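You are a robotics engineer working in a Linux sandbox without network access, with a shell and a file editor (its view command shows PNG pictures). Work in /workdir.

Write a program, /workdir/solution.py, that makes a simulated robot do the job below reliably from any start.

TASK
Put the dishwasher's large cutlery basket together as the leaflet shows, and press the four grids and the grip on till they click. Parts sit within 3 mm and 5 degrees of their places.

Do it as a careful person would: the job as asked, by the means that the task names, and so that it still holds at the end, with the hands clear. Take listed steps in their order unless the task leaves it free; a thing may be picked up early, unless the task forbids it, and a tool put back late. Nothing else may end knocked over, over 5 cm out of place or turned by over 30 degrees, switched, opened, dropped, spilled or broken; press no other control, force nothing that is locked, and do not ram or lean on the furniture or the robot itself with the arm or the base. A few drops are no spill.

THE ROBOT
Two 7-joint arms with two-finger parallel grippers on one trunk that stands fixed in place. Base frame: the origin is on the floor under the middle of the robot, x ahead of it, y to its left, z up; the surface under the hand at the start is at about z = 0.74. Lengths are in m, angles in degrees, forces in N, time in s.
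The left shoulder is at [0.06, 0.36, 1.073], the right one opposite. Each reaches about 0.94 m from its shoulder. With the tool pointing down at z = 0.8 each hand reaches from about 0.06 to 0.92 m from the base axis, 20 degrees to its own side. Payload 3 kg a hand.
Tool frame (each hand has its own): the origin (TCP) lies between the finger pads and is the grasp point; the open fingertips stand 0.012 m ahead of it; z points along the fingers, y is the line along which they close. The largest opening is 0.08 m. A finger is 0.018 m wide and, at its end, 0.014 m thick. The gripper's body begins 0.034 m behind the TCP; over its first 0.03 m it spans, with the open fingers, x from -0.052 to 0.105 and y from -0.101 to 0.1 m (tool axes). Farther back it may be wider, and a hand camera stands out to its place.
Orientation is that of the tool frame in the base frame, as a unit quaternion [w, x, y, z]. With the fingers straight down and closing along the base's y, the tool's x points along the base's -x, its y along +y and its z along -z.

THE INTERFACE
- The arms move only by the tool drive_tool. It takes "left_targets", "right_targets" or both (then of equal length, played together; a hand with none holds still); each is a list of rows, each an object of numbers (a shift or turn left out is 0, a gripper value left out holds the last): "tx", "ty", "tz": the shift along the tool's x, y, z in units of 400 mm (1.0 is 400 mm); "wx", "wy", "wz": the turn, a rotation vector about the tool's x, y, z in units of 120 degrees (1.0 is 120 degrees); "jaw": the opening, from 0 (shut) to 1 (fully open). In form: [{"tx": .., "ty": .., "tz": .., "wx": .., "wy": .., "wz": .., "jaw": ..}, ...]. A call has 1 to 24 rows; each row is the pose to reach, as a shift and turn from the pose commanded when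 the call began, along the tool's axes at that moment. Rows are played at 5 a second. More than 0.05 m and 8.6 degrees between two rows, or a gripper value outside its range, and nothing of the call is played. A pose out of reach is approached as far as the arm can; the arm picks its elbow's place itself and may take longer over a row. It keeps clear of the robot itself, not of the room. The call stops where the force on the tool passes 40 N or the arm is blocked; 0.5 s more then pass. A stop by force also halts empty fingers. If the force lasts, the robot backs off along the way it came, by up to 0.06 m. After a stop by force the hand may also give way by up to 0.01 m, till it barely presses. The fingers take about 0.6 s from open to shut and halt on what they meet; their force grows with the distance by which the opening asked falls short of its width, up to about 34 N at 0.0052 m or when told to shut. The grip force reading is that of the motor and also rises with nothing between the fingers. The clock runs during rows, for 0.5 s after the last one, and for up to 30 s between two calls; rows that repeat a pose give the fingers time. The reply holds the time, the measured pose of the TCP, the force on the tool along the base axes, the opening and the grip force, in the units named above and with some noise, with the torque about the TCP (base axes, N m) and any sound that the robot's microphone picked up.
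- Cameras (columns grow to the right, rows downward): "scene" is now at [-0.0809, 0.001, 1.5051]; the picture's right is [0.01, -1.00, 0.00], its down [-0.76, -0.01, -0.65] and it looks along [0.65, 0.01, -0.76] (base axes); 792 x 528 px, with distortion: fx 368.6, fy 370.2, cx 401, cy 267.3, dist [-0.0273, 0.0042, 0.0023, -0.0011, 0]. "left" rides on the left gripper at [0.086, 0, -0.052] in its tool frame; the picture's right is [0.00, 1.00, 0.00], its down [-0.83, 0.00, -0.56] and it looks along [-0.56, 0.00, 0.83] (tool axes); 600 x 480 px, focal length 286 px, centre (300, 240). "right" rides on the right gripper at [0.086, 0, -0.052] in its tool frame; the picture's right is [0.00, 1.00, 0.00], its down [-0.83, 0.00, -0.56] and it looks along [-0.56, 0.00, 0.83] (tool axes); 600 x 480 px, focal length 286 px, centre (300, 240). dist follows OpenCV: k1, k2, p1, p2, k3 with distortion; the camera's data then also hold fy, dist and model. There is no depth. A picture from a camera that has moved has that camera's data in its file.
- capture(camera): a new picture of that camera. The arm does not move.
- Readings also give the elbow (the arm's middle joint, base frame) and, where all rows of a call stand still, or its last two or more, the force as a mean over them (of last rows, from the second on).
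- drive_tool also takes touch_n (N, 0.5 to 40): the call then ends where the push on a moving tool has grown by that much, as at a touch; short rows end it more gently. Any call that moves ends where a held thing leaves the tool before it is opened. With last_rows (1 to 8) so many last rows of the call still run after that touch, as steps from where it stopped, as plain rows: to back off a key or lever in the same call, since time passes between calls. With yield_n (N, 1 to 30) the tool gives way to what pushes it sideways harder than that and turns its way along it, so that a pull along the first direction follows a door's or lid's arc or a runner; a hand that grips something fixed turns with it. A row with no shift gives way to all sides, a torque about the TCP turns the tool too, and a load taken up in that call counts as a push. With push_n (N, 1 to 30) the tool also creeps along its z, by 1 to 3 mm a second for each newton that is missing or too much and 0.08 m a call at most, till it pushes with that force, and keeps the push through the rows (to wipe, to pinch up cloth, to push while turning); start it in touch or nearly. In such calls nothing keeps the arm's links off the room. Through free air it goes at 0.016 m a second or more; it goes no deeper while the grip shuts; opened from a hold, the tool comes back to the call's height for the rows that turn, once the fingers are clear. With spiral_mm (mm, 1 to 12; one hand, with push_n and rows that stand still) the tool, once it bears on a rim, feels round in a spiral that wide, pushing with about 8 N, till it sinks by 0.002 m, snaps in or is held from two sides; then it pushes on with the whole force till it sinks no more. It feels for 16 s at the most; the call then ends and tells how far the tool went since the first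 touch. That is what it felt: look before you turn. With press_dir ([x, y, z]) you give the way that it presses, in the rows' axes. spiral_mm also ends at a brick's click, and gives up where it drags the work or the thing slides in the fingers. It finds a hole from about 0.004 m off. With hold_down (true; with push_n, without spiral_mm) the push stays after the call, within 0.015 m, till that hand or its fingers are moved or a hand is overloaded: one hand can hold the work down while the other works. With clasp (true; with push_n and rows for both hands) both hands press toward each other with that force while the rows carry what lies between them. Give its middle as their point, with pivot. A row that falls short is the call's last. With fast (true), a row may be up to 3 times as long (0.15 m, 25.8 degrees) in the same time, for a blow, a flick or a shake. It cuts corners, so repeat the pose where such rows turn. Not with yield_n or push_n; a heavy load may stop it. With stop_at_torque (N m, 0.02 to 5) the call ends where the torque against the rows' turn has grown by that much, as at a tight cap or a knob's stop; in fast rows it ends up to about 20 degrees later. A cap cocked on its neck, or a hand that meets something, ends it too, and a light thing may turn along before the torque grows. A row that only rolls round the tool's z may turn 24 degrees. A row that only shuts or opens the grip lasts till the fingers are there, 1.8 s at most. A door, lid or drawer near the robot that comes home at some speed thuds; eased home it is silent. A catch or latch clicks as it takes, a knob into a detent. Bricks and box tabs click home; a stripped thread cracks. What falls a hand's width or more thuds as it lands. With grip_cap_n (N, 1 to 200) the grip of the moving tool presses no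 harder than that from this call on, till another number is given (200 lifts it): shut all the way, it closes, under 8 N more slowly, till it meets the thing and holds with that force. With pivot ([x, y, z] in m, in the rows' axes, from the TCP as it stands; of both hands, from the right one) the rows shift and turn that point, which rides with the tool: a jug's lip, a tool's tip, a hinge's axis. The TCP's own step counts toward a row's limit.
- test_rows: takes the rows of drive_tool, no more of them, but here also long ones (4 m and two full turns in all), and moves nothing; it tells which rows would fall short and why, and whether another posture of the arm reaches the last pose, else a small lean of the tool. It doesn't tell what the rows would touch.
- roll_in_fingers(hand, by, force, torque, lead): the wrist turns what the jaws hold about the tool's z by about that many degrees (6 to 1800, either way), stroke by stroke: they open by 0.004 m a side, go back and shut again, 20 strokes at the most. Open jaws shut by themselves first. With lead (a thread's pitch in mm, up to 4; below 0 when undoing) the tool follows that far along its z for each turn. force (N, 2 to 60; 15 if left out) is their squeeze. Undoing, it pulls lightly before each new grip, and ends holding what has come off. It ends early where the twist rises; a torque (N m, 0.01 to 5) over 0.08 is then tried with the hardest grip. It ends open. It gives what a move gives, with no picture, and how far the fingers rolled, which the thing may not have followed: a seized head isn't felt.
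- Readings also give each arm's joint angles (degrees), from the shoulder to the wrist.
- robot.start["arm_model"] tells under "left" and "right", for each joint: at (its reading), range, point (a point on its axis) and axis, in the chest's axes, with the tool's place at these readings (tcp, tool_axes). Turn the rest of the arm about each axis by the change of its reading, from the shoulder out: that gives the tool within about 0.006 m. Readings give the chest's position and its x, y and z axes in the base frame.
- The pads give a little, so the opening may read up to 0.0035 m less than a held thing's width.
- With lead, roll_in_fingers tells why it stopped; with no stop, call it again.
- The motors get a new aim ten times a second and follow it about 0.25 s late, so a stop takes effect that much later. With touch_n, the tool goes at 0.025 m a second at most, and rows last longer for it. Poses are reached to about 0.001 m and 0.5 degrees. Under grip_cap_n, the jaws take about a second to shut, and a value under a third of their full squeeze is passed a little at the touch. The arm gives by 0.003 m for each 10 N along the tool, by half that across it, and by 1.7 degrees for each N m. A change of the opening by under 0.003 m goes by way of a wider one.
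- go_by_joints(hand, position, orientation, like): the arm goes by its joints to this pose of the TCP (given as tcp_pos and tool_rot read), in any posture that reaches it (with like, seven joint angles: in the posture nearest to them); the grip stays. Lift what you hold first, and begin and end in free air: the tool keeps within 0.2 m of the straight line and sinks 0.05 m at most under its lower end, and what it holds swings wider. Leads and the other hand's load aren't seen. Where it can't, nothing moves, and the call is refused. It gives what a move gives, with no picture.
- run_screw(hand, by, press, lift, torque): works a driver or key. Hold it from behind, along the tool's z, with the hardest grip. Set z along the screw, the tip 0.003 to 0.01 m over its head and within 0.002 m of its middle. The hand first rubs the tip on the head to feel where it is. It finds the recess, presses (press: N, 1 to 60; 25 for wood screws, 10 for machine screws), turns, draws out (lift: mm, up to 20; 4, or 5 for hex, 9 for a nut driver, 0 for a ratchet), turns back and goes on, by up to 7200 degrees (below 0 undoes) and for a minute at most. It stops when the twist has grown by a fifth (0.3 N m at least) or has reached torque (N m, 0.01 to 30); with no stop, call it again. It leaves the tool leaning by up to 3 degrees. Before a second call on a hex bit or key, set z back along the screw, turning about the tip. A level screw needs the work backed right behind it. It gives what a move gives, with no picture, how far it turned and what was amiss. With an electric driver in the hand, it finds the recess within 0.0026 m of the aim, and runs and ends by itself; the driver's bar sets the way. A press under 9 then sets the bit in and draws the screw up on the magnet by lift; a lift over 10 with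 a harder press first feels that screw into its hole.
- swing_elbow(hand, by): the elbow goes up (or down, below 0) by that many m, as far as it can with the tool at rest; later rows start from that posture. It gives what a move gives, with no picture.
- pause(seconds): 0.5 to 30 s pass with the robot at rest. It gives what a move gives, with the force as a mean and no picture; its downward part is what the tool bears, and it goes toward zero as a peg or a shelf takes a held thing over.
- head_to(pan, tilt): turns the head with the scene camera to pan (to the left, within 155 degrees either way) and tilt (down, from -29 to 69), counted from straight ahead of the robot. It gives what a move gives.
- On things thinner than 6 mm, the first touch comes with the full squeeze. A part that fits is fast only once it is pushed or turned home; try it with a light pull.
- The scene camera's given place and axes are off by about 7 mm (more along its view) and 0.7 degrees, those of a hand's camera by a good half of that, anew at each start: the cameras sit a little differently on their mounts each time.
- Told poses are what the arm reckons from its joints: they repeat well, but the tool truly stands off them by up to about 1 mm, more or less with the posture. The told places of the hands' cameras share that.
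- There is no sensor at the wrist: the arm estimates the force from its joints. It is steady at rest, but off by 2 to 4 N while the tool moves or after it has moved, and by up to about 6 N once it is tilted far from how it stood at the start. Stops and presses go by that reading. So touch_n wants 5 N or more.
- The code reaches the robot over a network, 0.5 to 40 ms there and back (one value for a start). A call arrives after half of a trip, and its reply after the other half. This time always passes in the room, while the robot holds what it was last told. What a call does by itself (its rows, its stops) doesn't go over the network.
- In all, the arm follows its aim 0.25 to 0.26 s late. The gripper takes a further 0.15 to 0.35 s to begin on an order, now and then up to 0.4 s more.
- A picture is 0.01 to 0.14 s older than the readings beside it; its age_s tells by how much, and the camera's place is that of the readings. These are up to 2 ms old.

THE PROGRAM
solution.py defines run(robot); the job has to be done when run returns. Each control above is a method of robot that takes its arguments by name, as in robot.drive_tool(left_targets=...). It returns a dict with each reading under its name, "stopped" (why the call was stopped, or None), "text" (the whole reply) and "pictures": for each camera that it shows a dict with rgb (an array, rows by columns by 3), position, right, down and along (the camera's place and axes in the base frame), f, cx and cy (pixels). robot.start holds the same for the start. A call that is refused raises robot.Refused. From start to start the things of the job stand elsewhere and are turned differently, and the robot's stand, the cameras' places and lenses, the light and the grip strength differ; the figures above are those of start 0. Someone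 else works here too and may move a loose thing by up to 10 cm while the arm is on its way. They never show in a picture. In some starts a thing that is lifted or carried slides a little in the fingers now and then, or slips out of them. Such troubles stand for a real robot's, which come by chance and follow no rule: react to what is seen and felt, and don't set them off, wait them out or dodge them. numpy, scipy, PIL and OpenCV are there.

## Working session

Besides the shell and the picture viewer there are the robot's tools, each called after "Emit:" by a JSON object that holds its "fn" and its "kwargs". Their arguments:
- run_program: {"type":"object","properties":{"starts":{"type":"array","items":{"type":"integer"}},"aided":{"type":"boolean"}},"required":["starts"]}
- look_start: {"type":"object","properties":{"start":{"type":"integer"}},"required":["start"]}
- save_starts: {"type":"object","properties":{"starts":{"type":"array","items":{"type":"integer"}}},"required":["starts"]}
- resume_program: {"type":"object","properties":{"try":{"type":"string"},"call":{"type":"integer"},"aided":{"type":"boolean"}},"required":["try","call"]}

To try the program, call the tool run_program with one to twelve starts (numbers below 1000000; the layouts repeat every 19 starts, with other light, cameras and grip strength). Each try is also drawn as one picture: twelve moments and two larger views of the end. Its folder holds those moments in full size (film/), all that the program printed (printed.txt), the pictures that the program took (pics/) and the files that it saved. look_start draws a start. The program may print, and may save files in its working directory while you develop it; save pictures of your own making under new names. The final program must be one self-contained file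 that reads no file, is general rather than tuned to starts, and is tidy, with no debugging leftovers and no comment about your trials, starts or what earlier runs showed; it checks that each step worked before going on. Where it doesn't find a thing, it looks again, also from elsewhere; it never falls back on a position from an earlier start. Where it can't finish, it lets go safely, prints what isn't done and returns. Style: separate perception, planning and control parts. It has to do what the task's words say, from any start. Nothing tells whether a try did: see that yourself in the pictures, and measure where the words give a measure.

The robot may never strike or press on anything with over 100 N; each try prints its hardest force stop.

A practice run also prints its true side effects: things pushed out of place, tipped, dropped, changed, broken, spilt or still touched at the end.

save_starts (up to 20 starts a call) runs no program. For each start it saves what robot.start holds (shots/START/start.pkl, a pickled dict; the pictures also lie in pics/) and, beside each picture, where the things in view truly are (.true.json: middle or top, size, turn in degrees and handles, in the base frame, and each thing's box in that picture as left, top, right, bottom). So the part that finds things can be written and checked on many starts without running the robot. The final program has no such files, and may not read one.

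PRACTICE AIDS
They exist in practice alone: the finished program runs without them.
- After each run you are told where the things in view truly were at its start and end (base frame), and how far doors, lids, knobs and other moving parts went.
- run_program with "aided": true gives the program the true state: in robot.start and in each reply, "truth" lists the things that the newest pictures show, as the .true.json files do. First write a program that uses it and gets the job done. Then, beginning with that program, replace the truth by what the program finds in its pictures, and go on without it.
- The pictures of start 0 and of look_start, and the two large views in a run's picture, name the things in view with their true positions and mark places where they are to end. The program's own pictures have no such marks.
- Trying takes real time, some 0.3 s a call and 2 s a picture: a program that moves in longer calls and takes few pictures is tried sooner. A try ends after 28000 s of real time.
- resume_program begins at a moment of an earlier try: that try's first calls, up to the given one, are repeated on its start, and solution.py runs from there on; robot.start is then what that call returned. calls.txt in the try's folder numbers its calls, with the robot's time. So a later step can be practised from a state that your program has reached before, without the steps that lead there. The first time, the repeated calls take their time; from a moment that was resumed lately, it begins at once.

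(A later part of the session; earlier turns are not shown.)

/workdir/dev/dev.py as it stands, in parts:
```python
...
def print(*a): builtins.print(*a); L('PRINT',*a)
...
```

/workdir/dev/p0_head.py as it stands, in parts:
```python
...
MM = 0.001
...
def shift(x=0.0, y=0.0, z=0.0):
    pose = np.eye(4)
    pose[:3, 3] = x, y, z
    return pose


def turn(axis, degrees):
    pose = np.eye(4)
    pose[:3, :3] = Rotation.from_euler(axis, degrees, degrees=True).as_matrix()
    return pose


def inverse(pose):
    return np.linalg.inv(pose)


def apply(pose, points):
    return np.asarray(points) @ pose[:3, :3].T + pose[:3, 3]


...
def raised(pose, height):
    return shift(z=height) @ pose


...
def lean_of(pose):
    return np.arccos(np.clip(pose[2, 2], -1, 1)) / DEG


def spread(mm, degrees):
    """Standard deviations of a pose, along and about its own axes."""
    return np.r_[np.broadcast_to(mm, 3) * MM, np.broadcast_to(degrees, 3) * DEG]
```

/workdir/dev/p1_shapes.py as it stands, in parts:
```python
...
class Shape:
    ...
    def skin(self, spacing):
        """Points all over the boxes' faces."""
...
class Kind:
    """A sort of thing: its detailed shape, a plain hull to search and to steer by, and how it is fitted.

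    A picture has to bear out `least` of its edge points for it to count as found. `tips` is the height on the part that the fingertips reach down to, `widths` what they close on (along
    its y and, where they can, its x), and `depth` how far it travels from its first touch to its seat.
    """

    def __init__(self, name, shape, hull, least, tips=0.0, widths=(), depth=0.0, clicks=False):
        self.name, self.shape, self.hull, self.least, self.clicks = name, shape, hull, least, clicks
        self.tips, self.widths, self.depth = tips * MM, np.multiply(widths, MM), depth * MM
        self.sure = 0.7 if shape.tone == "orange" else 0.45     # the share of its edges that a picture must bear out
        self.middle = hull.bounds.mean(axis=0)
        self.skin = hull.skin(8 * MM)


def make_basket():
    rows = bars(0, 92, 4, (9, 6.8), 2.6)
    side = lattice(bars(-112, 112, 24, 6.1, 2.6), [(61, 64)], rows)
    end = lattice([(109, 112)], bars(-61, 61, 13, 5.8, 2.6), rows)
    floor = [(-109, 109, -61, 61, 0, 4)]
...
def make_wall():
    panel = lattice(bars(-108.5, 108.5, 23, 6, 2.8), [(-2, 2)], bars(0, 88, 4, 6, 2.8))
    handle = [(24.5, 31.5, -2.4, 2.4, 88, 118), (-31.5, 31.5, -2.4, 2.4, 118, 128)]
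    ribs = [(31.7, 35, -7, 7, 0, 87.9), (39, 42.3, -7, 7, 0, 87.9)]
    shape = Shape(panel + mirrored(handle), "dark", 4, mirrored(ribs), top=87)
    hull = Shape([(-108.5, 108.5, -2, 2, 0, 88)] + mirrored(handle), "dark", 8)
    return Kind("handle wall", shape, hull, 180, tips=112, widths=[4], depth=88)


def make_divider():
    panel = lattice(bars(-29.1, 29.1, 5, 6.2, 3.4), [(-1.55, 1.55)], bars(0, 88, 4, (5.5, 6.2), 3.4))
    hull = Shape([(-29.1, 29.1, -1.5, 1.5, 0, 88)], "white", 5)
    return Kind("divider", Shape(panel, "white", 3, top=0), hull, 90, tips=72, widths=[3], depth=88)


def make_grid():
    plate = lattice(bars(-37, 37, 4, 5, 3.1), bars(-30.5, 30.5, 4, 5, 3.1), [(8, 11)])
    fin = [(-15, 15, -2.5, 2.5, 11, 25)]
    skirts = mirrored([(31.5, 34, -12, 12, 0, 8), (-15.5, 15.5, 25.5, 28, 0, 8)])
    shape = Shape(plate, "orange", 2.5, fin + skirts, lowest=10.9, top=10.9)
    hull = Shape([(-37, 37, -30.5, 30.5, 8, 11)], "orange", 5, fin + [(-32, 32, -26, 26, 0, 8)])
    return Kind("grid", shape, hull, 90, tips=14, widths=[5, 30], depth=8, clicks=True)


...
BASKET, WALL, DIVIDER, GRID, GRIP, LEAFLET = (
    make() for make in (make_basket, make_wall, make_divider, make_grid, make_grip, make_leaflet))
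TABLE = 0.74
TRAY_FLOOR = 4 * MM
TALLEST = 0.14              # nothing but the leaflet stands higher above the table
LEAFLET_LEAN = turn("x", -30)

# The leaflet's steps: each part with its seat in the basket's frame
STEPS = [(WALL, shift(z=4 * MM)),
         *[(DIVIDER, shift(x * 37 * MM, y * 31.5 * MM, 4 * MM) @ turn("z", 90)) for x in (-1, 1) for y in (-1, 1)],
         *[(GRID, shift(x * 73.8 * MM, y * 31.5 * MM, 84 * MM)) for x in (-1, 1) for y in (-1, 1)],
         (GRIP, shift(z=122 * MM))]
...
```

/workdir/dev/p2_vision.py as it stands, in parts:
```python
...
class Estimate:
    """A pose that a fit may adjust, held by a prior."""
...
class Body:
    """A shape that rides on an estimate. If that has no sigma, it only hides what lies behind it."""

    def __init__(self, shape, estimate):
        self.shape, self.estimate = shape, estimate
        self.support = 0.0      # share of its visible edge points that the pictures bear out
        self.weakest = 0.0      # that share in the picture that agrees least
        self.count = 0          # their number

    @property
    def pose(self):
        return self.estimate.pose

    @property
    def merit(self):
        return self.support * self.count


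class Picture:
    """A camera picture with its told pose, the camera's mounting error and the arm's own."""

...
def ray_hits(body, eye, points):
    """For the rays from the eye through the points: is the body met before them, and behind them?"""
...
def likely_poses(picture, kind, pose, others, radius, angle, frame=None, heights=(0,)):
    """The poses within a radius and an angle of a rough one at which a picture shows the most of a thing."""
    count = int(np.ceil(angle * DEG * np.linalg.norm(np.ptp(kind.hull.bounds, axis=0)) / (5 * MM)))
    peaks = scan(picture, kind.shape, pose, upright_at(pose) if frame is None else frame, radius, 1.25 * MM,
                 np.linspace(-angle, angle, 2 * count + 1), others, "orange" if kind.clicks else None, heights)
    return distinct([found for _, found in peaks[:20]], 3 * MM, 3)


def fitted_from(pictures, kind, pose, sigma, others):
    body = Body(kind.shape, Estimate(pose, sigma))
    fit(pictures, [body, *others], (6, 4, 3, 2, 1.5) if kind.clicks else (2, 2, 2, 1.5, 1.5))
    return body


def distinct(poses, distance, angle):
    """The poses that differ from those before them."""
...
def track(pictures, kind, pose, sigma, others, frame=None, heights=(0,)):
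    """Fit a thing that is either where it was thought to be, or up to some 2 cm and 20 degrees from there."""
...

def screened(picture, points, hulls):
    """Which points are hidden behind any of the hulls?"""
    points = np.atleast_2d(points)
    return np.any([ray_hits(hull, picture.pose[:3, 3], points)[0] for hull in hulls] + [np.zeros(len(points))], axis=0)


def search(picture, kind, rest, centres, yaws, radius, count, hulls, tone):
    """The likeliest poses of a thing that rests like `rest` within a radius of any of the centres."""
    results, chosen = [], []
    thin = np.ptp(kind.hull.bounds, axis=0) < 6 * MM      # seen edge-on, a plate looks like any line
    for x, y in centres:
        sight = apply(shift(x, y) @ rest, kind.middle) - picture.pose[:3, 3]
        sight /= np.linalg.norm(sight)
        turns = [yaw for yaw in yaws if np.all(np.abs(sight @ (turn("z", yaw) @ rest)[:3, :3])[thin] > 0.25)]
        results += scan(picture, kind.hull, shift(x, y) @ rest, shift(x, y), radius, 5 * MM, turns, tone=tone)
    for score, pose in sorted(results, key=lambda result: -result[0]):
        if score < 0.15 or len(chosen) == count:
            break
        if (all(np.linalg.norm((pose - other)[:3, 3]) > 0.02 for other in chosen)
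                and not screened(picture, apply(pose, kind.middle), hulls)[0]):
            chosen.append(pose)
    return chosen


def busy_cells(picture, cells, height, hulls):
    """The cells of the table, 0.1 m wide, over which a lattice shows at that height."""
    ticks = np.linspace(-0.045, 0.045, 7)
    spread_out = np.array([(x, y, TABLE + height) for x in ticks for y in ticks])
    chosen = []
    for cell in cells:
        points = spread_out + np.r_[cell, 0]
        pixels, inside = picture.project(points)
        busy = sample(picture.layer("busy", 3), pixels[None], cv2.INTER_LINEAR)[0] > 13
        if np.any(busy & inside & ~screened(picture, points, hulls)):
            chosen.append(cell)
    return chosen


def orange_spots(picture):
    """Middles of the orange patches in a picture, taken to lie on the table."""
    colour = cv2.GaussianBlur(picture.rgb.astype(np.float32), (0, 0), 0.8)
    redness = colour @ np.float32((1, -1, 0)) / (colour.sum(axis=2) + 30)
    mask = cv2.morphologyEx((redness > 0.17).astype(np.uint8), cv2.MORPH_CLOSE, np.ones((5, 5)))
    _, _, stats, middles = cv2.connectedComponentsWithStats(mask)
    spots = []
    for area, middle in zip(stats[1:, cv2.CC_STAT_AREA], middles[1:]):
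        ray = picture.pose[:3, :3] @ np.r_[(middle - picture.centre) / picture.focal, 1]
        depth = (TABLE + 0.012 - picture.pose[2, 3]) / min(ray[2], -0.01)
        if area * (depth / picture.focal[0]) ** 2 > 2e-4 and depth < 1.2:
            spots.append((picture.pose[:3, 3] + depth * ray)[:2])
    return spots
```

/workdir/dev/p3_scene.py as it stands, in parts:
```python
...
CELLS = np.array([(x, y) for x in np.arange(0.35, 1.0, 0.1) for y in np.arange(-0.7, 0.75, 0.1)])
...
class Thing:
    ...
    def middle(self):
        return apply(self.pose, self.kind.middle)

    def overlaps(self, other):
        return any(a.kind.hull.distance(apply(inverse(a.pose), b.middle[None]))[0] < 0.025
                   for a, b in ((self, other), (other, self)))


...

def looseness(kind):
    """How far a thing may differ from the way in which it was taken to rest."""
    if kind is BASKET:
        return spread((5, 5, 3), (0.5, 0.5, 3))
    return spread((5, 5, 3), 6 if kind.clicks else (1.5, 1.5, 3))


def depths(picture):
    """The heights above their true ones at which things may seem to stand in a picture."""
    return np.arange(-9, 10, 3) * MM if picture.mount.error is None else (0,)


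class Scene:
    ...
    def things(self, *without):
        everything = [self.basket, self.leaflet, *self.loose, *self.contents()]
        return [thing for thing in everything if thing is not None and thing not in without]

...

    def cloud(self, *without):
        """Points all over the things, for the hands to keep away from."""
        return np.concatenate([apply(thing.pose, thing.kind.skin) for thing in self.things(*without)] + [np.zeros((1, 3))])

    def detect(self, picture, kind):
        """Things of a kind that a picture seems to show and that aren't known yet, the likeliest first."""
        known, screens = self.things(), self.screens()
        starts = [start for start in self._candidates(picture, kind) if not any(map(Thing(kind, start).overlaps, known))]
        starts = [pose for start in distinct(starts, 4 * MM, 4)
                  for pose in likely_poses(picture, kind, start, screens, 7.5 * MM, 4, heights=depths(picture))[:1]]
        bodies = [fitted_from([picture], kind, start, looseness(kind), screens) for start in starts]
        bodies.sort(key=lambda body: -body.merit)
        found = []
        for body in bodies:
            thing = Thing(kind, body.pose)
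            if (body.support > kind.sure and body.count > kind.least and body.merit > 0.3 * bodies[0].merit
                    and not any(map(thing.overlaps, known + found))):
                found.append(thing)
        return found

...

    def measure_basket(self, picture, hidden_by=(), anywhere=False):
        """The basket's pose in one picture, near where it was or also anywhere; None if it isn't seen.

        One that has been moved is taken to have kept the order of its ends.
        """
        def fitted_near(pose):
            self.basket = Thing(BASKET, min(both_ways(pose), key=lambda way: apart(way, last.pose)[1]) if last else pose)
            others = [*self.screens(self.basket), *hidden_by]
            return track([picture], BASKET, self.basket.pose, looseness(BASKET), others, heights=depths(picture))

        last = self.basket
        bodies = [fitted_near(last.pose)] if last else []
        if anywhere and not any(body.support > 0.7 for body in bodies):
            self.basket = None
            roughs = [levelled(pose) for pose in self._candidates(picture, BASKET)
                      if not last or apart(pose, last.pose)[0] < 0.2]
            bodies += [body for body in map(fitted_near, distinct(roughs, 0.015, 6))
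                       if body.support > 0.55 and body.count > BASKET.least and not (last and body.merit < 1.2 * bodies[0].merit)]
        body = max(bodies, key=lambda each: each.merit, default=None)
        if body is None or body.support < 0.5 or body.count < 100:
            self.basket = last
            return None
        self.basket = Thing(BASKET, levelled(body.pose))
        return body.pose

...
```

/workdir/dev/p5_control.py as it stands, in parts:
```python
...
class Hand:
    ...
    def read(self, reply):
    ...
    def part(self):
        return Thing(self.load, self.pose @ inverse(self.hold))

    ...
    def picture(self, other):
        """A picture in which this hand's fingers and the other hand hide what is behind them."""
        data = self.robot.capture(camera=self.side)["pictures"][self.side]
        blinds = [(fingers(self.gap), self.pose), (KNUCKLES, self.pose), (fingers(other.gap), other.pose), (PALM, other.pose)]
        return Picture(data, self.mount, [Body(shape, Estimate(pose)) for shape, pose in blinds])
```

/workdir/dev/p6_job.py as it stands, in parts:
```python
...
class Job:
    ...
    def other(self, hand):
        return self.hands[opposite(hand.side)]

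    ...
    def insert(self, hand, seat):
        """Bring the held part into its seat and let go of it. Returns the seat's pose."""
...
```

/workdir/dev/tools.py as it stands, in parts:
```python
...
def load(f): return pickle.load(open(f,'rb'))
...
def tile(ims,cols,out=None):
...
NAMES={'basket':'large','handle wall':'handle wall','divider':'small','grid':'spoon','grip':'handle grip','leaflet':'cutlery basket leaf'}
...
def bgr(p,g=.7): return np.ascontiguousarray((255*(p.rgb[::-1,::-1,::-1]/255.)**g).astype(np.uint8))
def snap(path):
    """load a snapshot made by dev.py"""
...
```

Emit:
{"fn": "run_program", "kwargs": {"starts": [0,2,3,5,6,13], "aided": true}}

```text
start 0: the program ran to its end; ended at 353 s after 231 calls; force stops 0; side effects: none; picture: runs/017_start0/film.png
truly, at the start (base frame, m): large cutlery basket middle [0.533, 0.048, 0.786], turned -33.0 degrees; handle wall middle [0.534, 0.379, 0.808], turned -87.0 degrees; small divider middle [0.626, 0.439, 0.788], turned -87.0 degrees; small divider middle [0.631, 0.329, 0.788], turned -87.0 degrees; small divider middle [0.721, 0.444, 0.788], turned -87.0 degrees; small divider middle [0.726, 0.334, 0.788], turned -87.0 degrees; spoon grid middle [0.77, -0.174, 0.756], turned -93.0 degrees; spoon grid middle [0.688, -0.294, 0.756], turned 169.0 degrees; spoon grid middle [0.619, -0.386, 0.756], turned -7.0 degrees; spoon grid middle [0.489, -0.346, 0.756], turned 5.0 degrees; handle grip middle [0.799, -0.321, 0.752], turned 29.0 degrees; parts tray middle [0.677, -0.327, 0.746], turned -89.0 degrees; parts tray middle [0.639, 0.385, 0.754], turned -87.0 degrees
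truly, at the end (base frame, m): large cutlery basket middle [0.533, 0.048, 0.786], turned -33.0 degrees; handle wall middle [0.533, 0.048, 0.808], turned -33.0 degrees; small divider middle [0.549, 0.379, 0.745], turned -94.0 degrees; small divider middle [0.635, 0.101, 0.741], turned -116.0 degrees; small divider middle [0.612, 0.137, 0.744], turned 55.0 degrees; small divider middle [0.366, -0.193, 0.741], turned -112.0 degrees; spoon grid middle [0.772, -0.177, 0.756], turned -89.0 degrees; spoon grid middle [0.603, -0.118, 0.752], turned 160.0 degrees; spoon grid middle [0.608, -0.29, 0.756], turned 36.0 degrees; spoon grid middle [0.524, -0.181, 0.752], turned -133.0 degrees; handle grip middle [0.532, 0.048, 0.871], turned -33.0 degrees; parts tray middle [0.677, -0.327, 0.746], turned -89.0 degrees; parts tray middle [0.643, 0.385, 0.754], turned -87.0 degrees

start 2: the program ran to its end; ended at 319 s after 231 calls; force stops 0; side effects: none; picture: runs/017_start2/film.png
truly, at the start (base frame, m): large cutlery basket middle [0.62, -0.025, 0.786], turned -161.0 degrees; handle wall middle [0.522, 0.283, 0.808], turned -85.0 degrees; small divider middle [0.612, 0.346, 0.788], turned -85.0 degrees; small divider middle [0.622, 0.236, 0.788], turned -85.0 degrees; small divider middle [0.707, 0.354, 0.788], turned -85.0 degrees; small divider middle [0.716, 0.244, 0.788], turned -85.0 degrees; spoon grid middle [0.533, -0.407, 0.758], turned 85.0 degrees; spoon grid middle [0.845, -0.446, 0.758], turned -56.0 degrees; spoon grid middle [0.476, -0.267, 0.752], turned -132.0 degrees; spoon grid middle [0.606, -0.522, 0.756], turned 42.0 degrees; handle grip middle [0.759, -0.55, 0.752], turned -142.0 degrees; parts tray middle [0.627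, 0.292, 0.754], turned -85.0 degrees; parts tray middle [0.674, -0.461, 0.746], turned -93.0 degrees
truly, at the end (base frame, m): large cutlery basket middle [0.62, -0.026, 0.786], turned -161.0 degrees; handle wall middle [0.62, -0.026, 0.808], turned 19.0 degrees; small divider middle [0.499, 0.417, 0.753], turned -175.0 degrees; small divider middle [0.623, 0.236, 0.788], turned -85.0 degrees; small divider middle [0.707, 0.35, 0.788], turned -85.0 degrees; small divider middle [0.588, 0.096, 0.741], turned -78.0 degrees; spoon grid middle [0.549, -0.375, 0.757], turned 80.0 degrees; spoon grid middle [0.845, -0.446, 0.758], turned -56.0 degrees; spoon grid middle [0.56, -0.08, 0.839], turned -160.0 degrees; spoon grid middle [0.631, -0.332, 0.758], turned 34.0 degrees; handle grip middle [0.759, -0.55, 0.752], turned -142.0 degrees; parts tray middle [0.674, -0.461, 0.746], turned -93.0 degrees; cutlery basket leaflet middle [0.905, -0.085, 0.873], turned -85.0 degrees

start 3: the program ran to its end; ended at 300 s after 194 calls; force stops 0; side effects: none; picture: runs/017_start3/film.png
truly, at the start (base frame, m): large cutlery basket middle [0.622, 0.019, 0.786], turned -36.0 degrees; handle wall middle [0.593, 0.387, 0.808], turned -91.0 degrees; small divider middle [0.689, 0.44, 0.788], turned -91.0 degrees; small divider middle [0.687, 0.33, 0.788], turned -91.0 degrees; small divider middle [0.784, 0.439, 0.788], turned -91.0 degrees; small divider middle [0.782, 0.329, 0.788], turned -91.0 degrees; spoon grid middle [0.547, -0.191, 0.755], turned 58.0 degrees; spoon grid middle [0.663, -0.278, 0.757], turned 133.0 degrees; spoon grid middle [0.718, -0.458, 0.757], turned -163.0 degrees; spoon grid middle [0.593, -0.39, 0.756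], turned 135.0 degrees; handle grip middle [0.83, -0.349, 0.752], turned -149.0 degrees; parts tray middle [0.707, -0.366, 0.746], turned -95.0 degrees; parts tray middle [0.698, 0.385, 0.754], turned -91.0 degrees; cutlery basket leaflet middle [0.951, 0.006, 0.873], turned -90.0 degrees
truly, at the end (base frame, m): large cutlery basket middle [0.622, 0.019, 0.786], turned -36.0 degrees; handle wall middle [0.619, 0.146, 0.804], turned -53.0 degrees; small divider middle [0.692, 0.445, 0.788], turned -91.0 degrees; small divider middle [0.748, 0.08, 0.741], turned -22.0 degrees; small divider middle [0.718, 0.393, 0.745], turned -68.0 degrees; small divider middle [0.743, 0.311, 0.745], turned -147.0 degrees; spoon grid middle [0.437, -0.212, 0.752], turned -120.0 degrees; spoon grid middle [0.663, -0.278, 0.757], turned 133.0 degrees; spoon grid middle [0.718, -0.457, 0.757], turned -163.0 degrees; spoon grid middle [0.593, -0.39, 0.756], turned 135.0 degrees; handle grip middle [0.623, 0.026, 0.751], turned 136.0 degrees; parts tray middle [0.707, -0.366, 0.746], turned -95.0 degrees
truly, parts that move: teal mailer left inner wall turns from 90 (shut) to 0 (open) degrees: 0 at the start, 0 to 0 on the way, 0 at the end

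start 5: the program ran to its end; ended at 357 s after 232 calls; force stops 0; side effects: none; picture: runs/017_start5/film.png
truly, at the start (base frame, m): large cutlery basket middle [0.463, 0.021, 0.786], turned -24.0 degrees; handle wall middle [0.566, 0.428, 0.808], turned -97.0 degrees; small divider middle [0.668, 0.471, 0.788], turned -97.0 degrees; small divider middle [0.653, 0.362, 0.788], turned -97.0 degrees; small divider middle [0.762, 0.458, 0.788], turned -97.0 degrees; small divider middle [0.748, 0.349, 0.788], turned -97.0 degrees; spoon grid middle [0.688, -0.338, 0.756], turned 164.0 degrees; spoon grid middle [0.756, -0.205, 0.758], turned 152.0 degrees; spoon grid middle [0.646, -0.169, 0.755], turned -141.0 degrees; spoon grid middle [0.72, -0.463, 0.758], turned -145.0 degrees; handle grip middle [0.581, -0.354, 0.752], turned 155.0 degrees; parts tray middle [0.683, -0.334, 0.746], turned -91.0 degrees; parts tray middle [0.671, 0.415, 0.754], turned -97.0 degrees
truly, at the end (base frame, m): large cutlery basket middle [0.463, 0.02, 0.786], turned -24.0 degrees; handle wall middle [0.464, 0.02, 0.808], turned 156.0 degrees; small divider middle [0.505, 0.128, 0.741], turned 91.0 degrees; small divider middle [0.513, 0.24, 0.741], turned -103.0 degrees; small divider middle [0.66, 0.261, 0.75], turned -173.0 degrees; small divider middle [0.526, 0.116, 0.744], turned -124.0 degrees; spoon grid middle [0.578, -0.121, 0.757], turned -66.0 degrees; spoon grid middle [0.734, -0.176, 0.759], turned 158.0 degrees; spoon grid middle [0.623, -0.154, 0.752], turned -149.0 degrees; spoon grid middle [0.68, -0.391, 0.756], turned -153.0 degrees; handle grip middle [0.582, -0.357, 0.752], turned 157.0 degrees; parts tray middle [0.683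, -0.334, 0.746], turned -91.0 degrees

start 6: the program ran to its end; ended at 325 s after 214 calls; force stops 0; side effects: none; picture: runs/017_start6/film.png
truly, at the start (base frame, m): large cutlery basket middle [0.535, 0.018, 0.786], turned -152.0 degrees; handle wall middle [0.577, 0.362, 0.808], turned -88.0 degrees; small divider middle [0.671, 0.42, 0.788], turned -88.0 degrees; small divider middle [0.674, 0.311, 0.788], turned -88.0 degrees; small divider middle [0.766, 0.424, 0.788], turned -88.0 degrees; small divider middle [0.769, 0.314, 0.788], turned -88.0 degrees; spoon grid middle [0.513, -0.317, 0.755], turned 47.0 degrees; spoon grid middle [0.578, -0.154, 0.752], turned 128.0 degrees; spoon grid middle [0.689, -0.458, 0.756], turned -100.0 degrees; spoon grid middle [0.728, -0.064, 0.752], turned -7.0 degrees; handle grip middle [0.607, -0.375, 0.752], turned 145.0 degrees; parts tray middle [0.682, 0.366, 0.754], turned -88.0 degrees; parts tray middle [0.703, -0.401, 0.746], turned -100.0 degrees
truly, at the end (base frame, m): large cutlery basket middle [0.535, 0.018, 0.786], turned -151.0 degrees; handle wall middle [0.535, 0.018, 0.808], turned 29.0 degrees; small divider middle [0.567, 0.0, 0.762], turned -62.0 degrees; small divider middle [0.626, 0.267, 0.759], turned -76.0 degrees; small divider middle [0.574, 0.18, 0.741], turned 50.0 degrees; small divider middle [0.49, 0.04, 0.773], turned 56.0 degrees; spoon grid middle [0.495, -0.041, 0.771], turned 25.0 degrees; spoon grid middle [0.581, -0.083, 0.752], turned 99.0 degrees; spoon grid middle [0.688, -0.455, 0.756], turned -99.0 degrees; spoon grid middle [0.729, -0.064, 0.752], turned -7.0 degrees; handle grip middle [0.607, -0.375, 0.752], turned 145.0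 degrees; parts tray middle [0.703, -0.401, 0.746], turned -100.0 degrees

start 13: the program ran to its end; ended at 355 s after 236 calls; force stops 0; side effects: none; picture: runs/017_start13/film.png
truly, at the start (base frame, m): large cutlery basket middle [0.596, 0.09, 0.786], turned -8.0 degrees; handle wall middle [0.568, 0.477, 0.808], turned -94.0 degrees; small divider middle [0.666, 0.526, 0.788], turned -94.0 degrees; small divider middle [0.659, 0.416, 0.788], turned -94.0 degrees; small divider middle [0.761, 0.519, 0.788], turned -94.0 degrees; small divider middle [0.754, 0.41, 0.788], turned -94.0 degrees; spoon grid middle [0.575, -0.126, 0.755], turned -62.0 degrees; spoon grid middle [0.678, -0.057, 0.752], turned 7.0 degrees; spoon grid middle [0.759, -0.367, 0.756], turned -112.0 degrees; spoon grid middle [0.582, -0.442, 0.756], turned 178.0 degrees; handle grip middle [0.558, -0.328, 0.752], turned -167.0 degrees; parts tray middle [0.673, -0.295, 0.746], turned -90.0 degrees; parts tray middle [0.673, 0.47, 0.754], turned -94.0 degrees; cutlery basket leaflet middle [0.894, 0.079, 0.873], turned -88.0 degrees
truly, at the end (base frame, m): large cutlery basket middle [0.596, 0.09, 0.786], turned -8.0 degrees; handle wall middle [0.596, 0.09, 0.808], turned 172.0 degrees; small divider middle [0.663, 0.049, 0.778], turned -8.0 degrees; small divider middle [0.561, 0.263, 0.744], turned -132.0 degrees; small divider middle [0.62, 0.107, 0.793], turned 169.0 degrees; small divider middle [0.606, 0.263, 0.741], turned -96.0 degrees; spoon grid middle [0.603, -0.063, 0.752], turned -91.0 degrees; spoon grid middle [0.575, -0.019, 0.757], turned 15.0 degrees; spoon grid middle [0.76, -0.369, 0.756], turned -112.0 degrees; spoon grid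 middle [0.626, -0.232, 0.756], turned -116.0 degrees; handle grip middle [0.504, 0.026, 0.748], turned -3.0 degrees; parts tray middle [0.673, -0.295, 0.746], turned -90.0 degrees; cutlery basket leaflet middle [0.894, 0.079, 0.873], turned -88.0 degrees; parts tray middle [0.673, 0.47, 0.754], turned -94.0 degrees
truly, parts that move: door lever turns from 0 (shut) to 40 (open) degrees: -0 at the start, -0 to -0 on the way, -0 at the end; teal mailer left inner wall turns from 90 (shut) to 0 (open) degrees: 0 at the start, 0 to 0 on the way, 0 at the end; teal mailer left wall top turns from 90 (shut) to 0 (open) degrees: 0 at the start, 0 to 0 on the way, 0 at the end
```

```bash
cd /workdir/dev; cat > /tmp/t.py <<'E'
import sys; sys.path.insert(0,'/workdir/dev')
from tools import *
ims=[]
print(load('/workdir/runs/017_start0/dt1.pkl')[1])
for s in (0,2,3,5,6,13):
    d='/workdir/runs/017_start%d/'%s
    print(s,[l.strip()[:60] for l in open(d+'log.txt') if l.startswith('TROUBLE')])
    _,S,p,k,at=snap(d+'d4.pkl') if os.path.exists(d+'d4.pkl') else snap(d+'d3.pkl'); ims.append(bgr(p))
tile(ims,3,'a')
E
python3 /tmp/t.py; grep -h DROP ../runs/017_start*/log.txt | awk '{printf "%s; ", $0}' | tr -s ' ' | cut -c1-3500
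```

```text
{'name': 'handle wall', 'centre': [0.532, 0.048, 0.808], 'size': [0.217, 0.014, 0.128], 'yaw': -33.0, 'tilt': 0, 'foot_top_z': [0.744, 0.872]}
0 []
2 ["TROUBLE 9 a grip isn't where it was"]
3 ["TROUBLE 5 a grid isn't where it was", "TROUBLE 7 a grid isn't where it was"]
5 []
6 ["TROUBLE 9 a grip isn't where it was"]
13 []
DROP 1 divider 9 13 [593.16 122.61 892.11] 83; DROP 2 divider 14 15 [545.44 2.2 892.05] 100; DROP 3 divider 15 16 [517.91 95.4 892.05] 117; DROP 4 divider 5 17 [607.36 378.51 892.05] 134; DROP 5 grid 19 26 [581.24 -55.14 895.52] 160; DROP 6 grid 9 27 [ 608.28 -285.34 892.22] 177; DROP 7 grid 8 19 [ 616.98 -147.65 892.43] 194; DROP 8 grid 1 17 [ 769.98 -176.19 839.22] 211; DROP 9 grip 18 19 [531.68 48.8 892. ] 231; DROP 1 divider 29 32 [638.12 130.97 892.18] 84; DROP 2 divider 28 31 [638.12 87.9 892.03] 102; DROP 3 divider 8 15 [658.88 268.13 892.11] 119; DROP 4 divider 7 15 [621.34 288.03 892.09] 136; DROP 5 grid 12 30 [ 613.32 -243.15 895.32] 161; DROP 6 grid 10 24 [607.31 -62.1 896.04] 180; DROP 7 grid 1 21 [ 759.52 -367.6 836.83] 199; DROP 8 grid 6 11 [596.1 8.1 892.15] 216; DROP 9 grip 12 17 [586.76 -14.91 892.58] 236; DROP 1 divider 0 23 [621.75 236.06 813.04] 86; DROP 2 divider 7 13 [653.33 132.38 892.03] 103; DROP 3 divider 7 22 [538.97 316.23 892.13] 122; DROP 4 divider 3 14 [706.77 353.64 892.06] 139; DROP 5 grid 9 10 [559.73 -79.13 892.04] 165; DROP 6 grid 1 19 [ 606.42 -521.28 837.23] 182; DROP 7 grid 4 17 [ 547.15 -374.47 893.39] 199; DROP 8 grid 8 20 [ 629.79 -349.13 892.1 ] 222; DROP 0 handle wall 10 16 [610.7 153.55 892.2 ] 54; DROP 1 divider 10 13 [673.49 91.54 892.06] 74; DROP 2 divider 11 16 [682.3 91.32 892.02] 91; DROP 3 divider 5 17 [757.33 374.28 892.21] 108; DROP 4 divider 1 17 [691.44 443.3 838. ] 125; DROP 6 grid 3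 17 [ 718.94 -459.52 893.24] 154; DROP 8 grid 10 19 [540.65 -34.31 892.26] 174; DROP 9 grip 16 18 [621.13 19.53 892.8 ] 194; DROP 1 divider 28 33 [531. 95.84 892.05] 84; DROP 2 divider 12 18 [577.32 111.2 892.01] 101; DROP 3 divider 13 33 [650.35 323.88 892.05] 118; DROP 4 divider 7 17 [578.81 253.04 892.07] 135; DROP 5 grid 4 22 [ 640.3 -159.6 895.47] 160; DROP 6 grid 20 30 [ 572.1 -133.05 892.47] 178; DROP 7 grid 5 23 [ 686.1 -401.86 892.72] 195; DROP 8 grid 4 18 [ 727.18 -188.62 892.48] 212; DROP 9 grip 1 17 [ 581.74 -356.53 835.36] 232; DROP 1 divider 4 15 [660.83 280.18 892.06] 83; DROP 2 divider 13 16 [534.81 76.15 892.09] 100; DROP 3 divider 15 17 [589.75 39.77 892.07] 117; DROP 4 divider 12 16 [606.8 153.54 892.02] 134; DROP 5 grid 11 13 [485.28 -44.5 895.61] 157; DROP 6 grid 2 14 [727. -61.64 863.97] 174; DROP 7 grid 2 19 [ 687.76 -458.36 864.86] 191; DROP 8 grid 7 19 [579.76 -91.65 892.09] 208; 
```

View /workdir/pics/a.png

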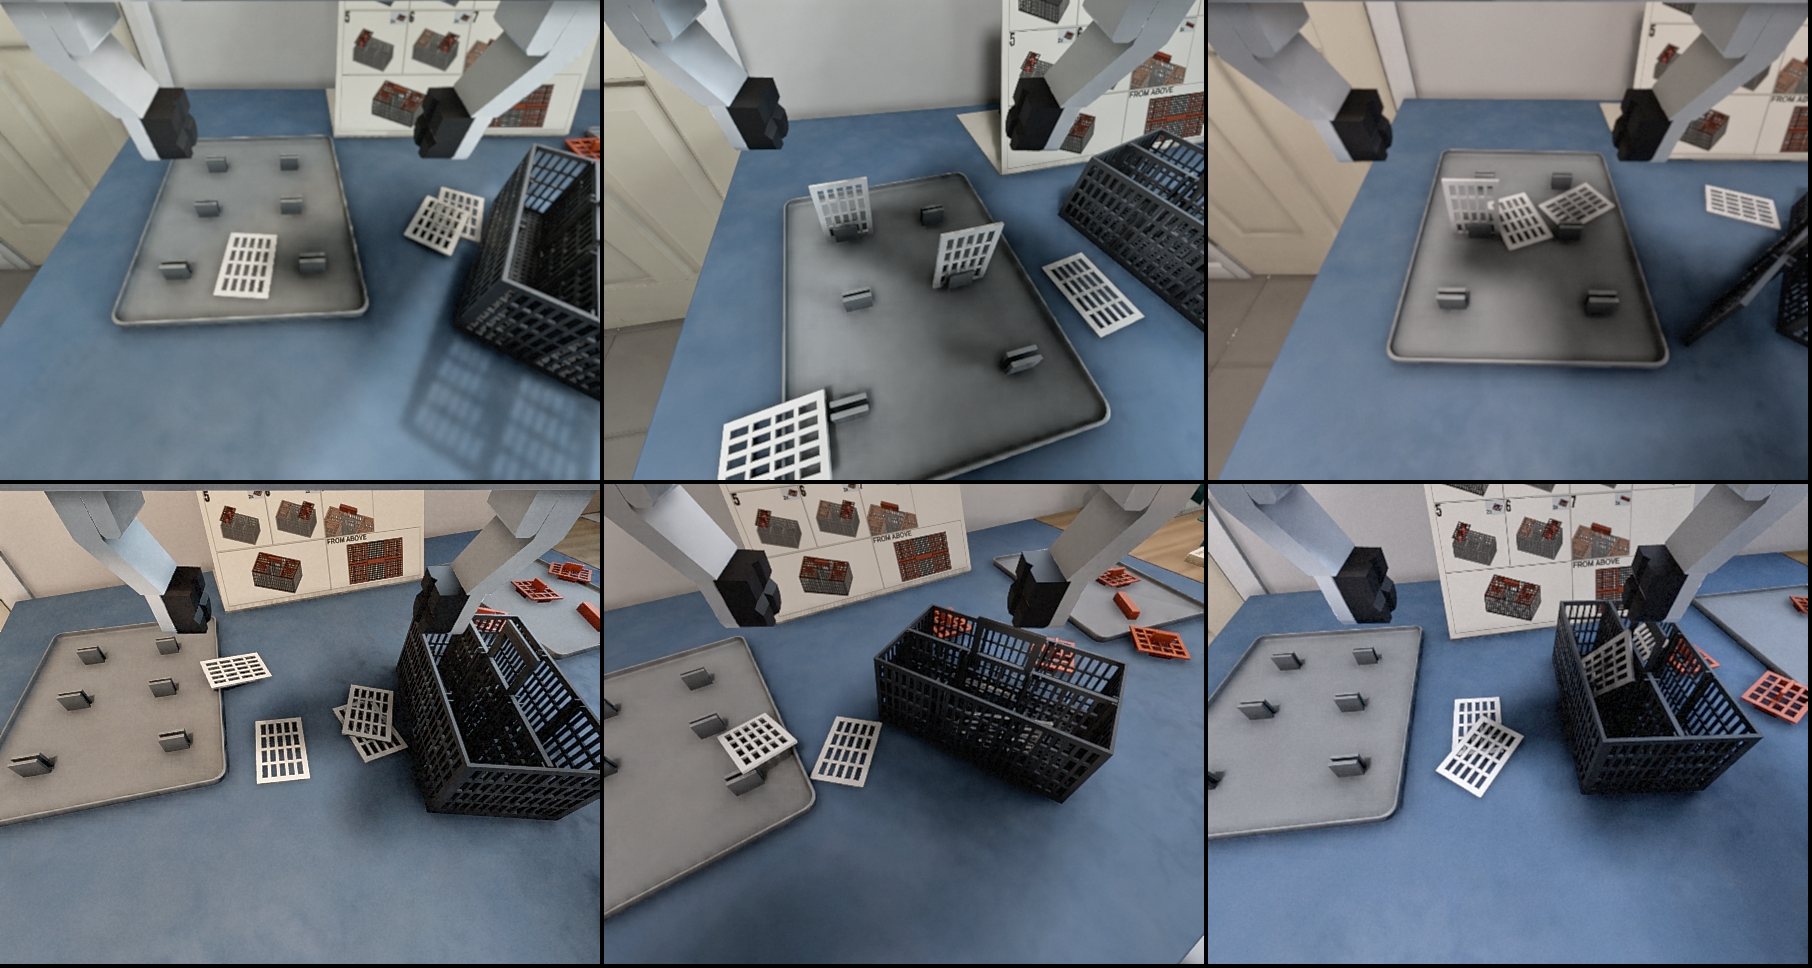

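```bash
cd /workdir/dev
python3 - <<'E'
def sub(f,a,b):
    s=open(f).read(); assert s.count(a)==1,(f,a,s.count(a)); open(f,'w').write(s.replace(a,b))
# shapes
sub('p1_shapes.py','''    A picture has to bear out `least` of its edge points for it to count as found. `tips` is the height on the part that the fingertips reach down to, `widths` what they close on (along
    its y and, where they can, its x), and `depth` how far it travels from its first touch to its seat.
    """

    def __init__(self, name, shape, hull, least, tips=0.0, widths=(), depth=0.0, clicks=False):
''','''    A picture has to bear out `least` of its edge points for it to count as found. `widths` are what the fingers
    close on, along its y and along its x, and `tips` is the height on it that they reach down to. `depth` is how
    far it travels from its first touch to its seat.
    """

    def __init__(self, name, shape, hull, least, tips=0.0, widths=(), depth=0.0, clicks=False):
''')
sub('p1_shapes.py','''        self.skin = hull.skin(8 * MM)
''','''        self.skin = hull.skin(8 * MM)

    def resting(self, attitude=np.eye(4), height=0.0):
        """Its pose when it rests in an attitude at a height above the table, with its middle over the origin."""
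        pose = attitude @ shift(*-self.middle)
        return raised(pose, TABLE + height - apply(pose, self.shape.corners)[:, 2].min())
''')
sub('p1_shapes.py','tips=112, widths=[4]','tips=112, widths=[4, 63]')
sub('p1_shapes.py','tips=72, widths=[3]','tips=72, widths=[3, 58.2]')
sub('p1_shapes.py','return Kind("grid", shape, hull, 90,','return Kind("grid", shape, hull, 60,')
sub('p1_shapes.py','''LEAFLET_LEAN = turn("x", -30)
''','''LEAFLET_LEAN = turn("x", -30)
FLAT = turn("x", 90)
# How a plate may come to rest after a fall: flat, propped up by something, or leaning against it
FALLEN = [turn("y", roll) @ turn("x", pitch)
          for pitch, roll in ((90, 0), (75, 0), (90, 15), (60, 0), (75, 15), (75, -15), (40, 0), (20, 0))]
''')
# vision
sub('p2_vision.py','''def screened(picture, points, hulls):
    """Which points are hidden behind any of the hulls?"""
    points = np.atleast_2d(points)
    return np.any([ray_hits(hull, picture.pose[:3, 3], points)[0] for hull in hulls] + [np.zeros(len(points))], axis=0)
''','''def screened(camera, points, hulls):
    """Which points are hidden from a camera's pose behind any of the hulls?"""
    points = np.atleast_2d(points)
    return np.any([ray_hits(hull, camera[:3, 3], points)[0] for hull in hulls] + [np.zeros(len(points))], axis=0)
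''')
sub('p2_vision.py','not screened(picture, apply(pose, kind.middle), hulls)','not screened(picture.pose, apply(pose, kind.middle), hulls)')
sub('p2_vision.py','~screened(picture, points, hulls)','~screened(picture.pose, points, hulls)')
sub('p2_vision.py','''def orange_spots(picture):
    """Middles of the orange patches in a picture, taken to lie on the table."""''','''def orange_spots(picture, height):
    """Middles of the orange patches in a picture, taken to lie at a height above the table."""''')
sub('p2_vision.py','depth = (TABLE + 0.012 - picture.pose[2, 3])','depth = (TABLE + height - picture.pose[2, 3])')
# scene
sub('p3_scene.py','''    def overlaps(self, other):
        return any(a.kind.hull.distance(apply(inverse(a.pose), b.middle[None]))[0] < 0.025
                   for a, b in ((self, other), (other, self)))
''','''    @property
    def fallen(self):
        return not self.kind.clicks and self.kind is not LEAFLET and lean_of(self.pose) > 8

    def distance(self, point):
        return self.kind.hull.distance(apply(inverse(self.pose), [point]))[0]

    def overlaps(self, other):
        margin = 0.025 if self.kind.shape.tone == other.kind.shape.tone or other.kind is LEAFLET else 0.002
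        return min(self.distance(other.middle), other.distance(self.middle)) < margin
''')
sub('p3_scene.py','''def looseness(kind):
    """How far a thing may differ from the way in which it was taken to rest."""
    if kind is BASKET:
        return spread((5, 5, 3), (0.5, 0.5, 3))
    return spread((5, 5, 3), 6 if kind.clicks else (1.5, 1.5, 3))
''','''def looseness(thing):
    """How far a thing may differ from the way in which it was taken to rest."""
    if thing.kind is BASKET:
        return spread((5, 5, 3), (0.5, 0.5, 3))
    if thing.fallen:
        return spread(5, 6)
    return spread((5, 5, 3), 6 if thing.kind.clicks else (1.5, 1.5, 3))
''')
sub('p3_scene.py','''    def cloud(self, *without):''','''    def hulls(self):
        """Plain bodies for the large things, behind which nothing is to be found."""
        return [Body(thing.kind.hull, Estimate(thing.pose)) for thing in (self.leaflet, self.basket) if thing]

    def cloud(self, *without):''')
s=open('p3_scene.py').read()
a=s.index('    def detect('); b=s.index('    def measure_basket')
s=s[:a]+'''    def detect(self, picture, kind, dropped=False):
        """Things of a kind that a picture seems to show and that aren't known yet, the likeliest first."""
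        known, screens = self.things(), self.screens()
        starts = [start for start in self._candidates(picture, kind, dropped)
                  if not any(map(Thing(kind, start).overlaps, known))]
        starts = [pose for start in distinct(starts, 4 * MM, 4)
                  for pose in likely_poses(picture, kind, start, screens, 7.5 * MM, 4, heights=depths(picture))[:1]]
        bodies = [fitted_from([picture], kind, start, looseness(Thing(kind, start)), screens) for start in starts]
        bodies.sort(key=lambda body: -body.merit)
        found = []
        for body in bodies:
            thing = Thing(kind, body.pose)
            if (body.support > kind.sure and body.count > kind.least and body.merit > 0.3 * bodies[0].merit
                    and not any(map(thing.overlaps, known + found))):
                found.append(thing)
        return found

    def _candidates(self, picture, kind, dropped=False):
        """Rough poses at which a picture may show a kind of thing: as it is laid out, or also as it may land."""
        hulls, floor = self.hulls(), TRAY_FLOOR / 2
        half_turn, whole_turn = np.arange(0, 180, 5), np.arange(0, 360, 6)
        if kind is LEAFLET:
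            cells = [cell for cell in CELLS if cell[0] > 0.7 and abs(cell[1]) < 0.4]
            rest = shift(z=TABLE + floor) @ LEAFLET_LEAN
            return search(picture, kind, rest, cells, np.arange(-114, -65, 3), 0.05, 6, hulls, "white")
        if kind.clicks:
            heights = (floor, 0.09, 0.122) if dropped else (floor,)     # also on the basket, and on its handle
            return [pose for height in heights
                    for pose in search(picture, kind, kind.resting(height=height), orange_spots(picture, height + 0.01),
                                       half_turn, 0.025, 10, hulls, "orange")]
        cells = CELLS[np.linalg.norm(np.c_[CELLS, np.full(len(CELLS), TABLE)] - picture.pose[:3, 3], axis=1) < 0.8]
        ways = [(kind.resting(height=floor), half_turn, 10 if kind is DIVIDER else 3)]
        ways += [(kind.resting(attitude, floor), whole_turn, 3) for attitude in FALLEN if dropped]
        return [pose for rest, yaws, count in ways for tone in (kind.hull.tone, "busy")
                for pose in search(picture, kind, rest, busy_cells(picture, cells, apply(rest, kind.middle)[2], hulls),
                                   yaws, 0.05, count, hulls, tone)]

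    def confirm(self, part, pictures):
        """Measure a loose part in close pictures; where they disagree, in the first alone. Tells whether it is there."""
        for count in range(len(pictures), 0, -1):
            body = track(pictures[:count], part.kind, part.pose, looseness(part), self.screens(part))
            if body.weakest > 0.5 * part.kind.sure and body.support > part.kind.sure and body.count > 60:
                part.pose = body.pose
                return True
        return False

'''+s[b:]
s=s.replace('looseness(BASKET)','looseness(self.basket)')
open('p3_scene.py','w').write(s)
sub('p2_vision.py','''    """The cells of the table, 0.1 m wide, over which a lattice shows at that height."""''','''    """The cells of the table, 0.1 m wide, over which a lattice shows at a height."""''')
sub('p2_vision.py','(x, y, TABLE + height) for x in ticks','(x, y, height) for x in ticks')
E
cat > t_drop.py <<'E'
from tools import *
import tools
_ff=fitted_from; Q={}
def ff(*a):
    b=_ff(*a); Q[id(b.pose)]=b; return b
tools.fitted_from=ff
for s in map(int,sys.argv[2:]):
    for n in eval(sys.argv[1]):
        d='/workdir/runs/017_start%d/'%s
        if not os.path.exists(d+'d%d.pkl'%n): continue
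        _,S,p,k,at=snap(d+'d%d.pkl'%n); T=[o for o in load(d+'dt%d.pkl'%n) if o['name'].startswith(NAMES[k.name])]
        T=[o for o in T if all(np.linalg.norm(x.middle-o['centre'])>.01 for x in S.loose)]
        t=time.time(); f=S.detect(p,k,True); txt=''
        for x in f[:5]:
            o=min(T,key=lambda o:np.linalg.norm(x.middle-o['centre'])) if T else dict(centre=[0,0,0],tilt=0); e=(x.middle-o['centre'])*1000; b=Q[id(x.pose)]
            txt+=' | %s%d/%d e%s t%d/%d'%('' if np.linalg.norm(e)<15 else 'X',b.support*100,b.count,e.round().astype(int),min(lean_of(x.pose),180-lean_of(x.pose)),o['tilt'])
        print(s,n,'%.0fs'%(time.time()-t),'T',[(o['tilt'],int(o['centre'][2]*1000-740)) for o in T],txt,flush=True)
E
export OMP_NUM_THREADS=1 OPENBLAS_NUM_THREADS=1; (timeout 560 python3 t_drop.py 'range(5)' 0 2 3 > /tmp/a.txt 2>&1 & timeout 560 python3 t_drop.py 'range(5)' 5 6 13 > /tmp/b.txt 2>&1; wait); cat /tmp/a.txt /tmp/b.txt
```

```text
0 1 82s T [(90, 1)]  | 82/321 e[ 0 -1  0] t88/90
0 2 91s T [(90, 1), (90, 1)]  | 92/187 e[-5  0  6] t88/90 | 81/196 e[-1 -1 -2] t89/90
0 3 76s T [(90, 1), (90, 4), (90, 1)]  | 92/326 e[0 1 2] t89/90 | 86/179 e[0 1 0] t88/90
0 4 57s T [(90, 5), (90, 1), (90, 4), (90, 1)]  | 92/350 e[-1  1  2] t88/90 | 75/307 e[ 1  0 -1] t88/90
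2 1 48s T [(0, 48)]  | 77/296 e[ 0 -1  0] t0/0
2 2 56s T [(0, 48), (90, 1)]  | 98/362 e[1 0 0] t89/90 | 63/271 e[ 1 -1  2] t0/0
2 3 57s T [(105, 13), (0, 48), (90, 1)]  | 84/314 e[ 1 -1  0] t75/105 | 98/262 e[-1  0  1] t89/90 | 80/289 e[ 0 -1  0] t0/0
2 4 50s T [(105, 13), (0, 48), (1, 48), (90, 1)]  | 77/347 e[-2  3  4] t89/90 | 79/322 e[0 0 0] t1/1 | 62/240 e[-1  0 -1] t1/0
5 1 98s T [(90, 1)]  | 95/416 e[0 2 1] t88/90
5 2 100s T [(90, 1), (90, 4)]  | 88/353 e[-1  1  1] t88/90
5 3 75s T [(90, 1), (100, 10), (90, 4)]  | 94/344 e[-1  1  1] t89/90 | 90/251 e[ 1  1 -1] t81/100
5 4 64s T [(90, 1), (90, 1), (100, 10), (90, 4)]  | 90/411 e[-1  1  0] t88/90 | 84/328 e[-1  0  1] t89/90 | 72/185 e[-12   0   7] t77/100
6 1 52s T [(74, 19)]  | 87/326 e[1 0 0] t73/74
6 2 56s T [(74, 19), (90, 33)]  | 93/337 e[ 1 -1  0] t73/74
6 3 58s T [(90, 22), (74, 19), (90, 33)]  | 87/326 e[ 2  0 -1] t73/74
```

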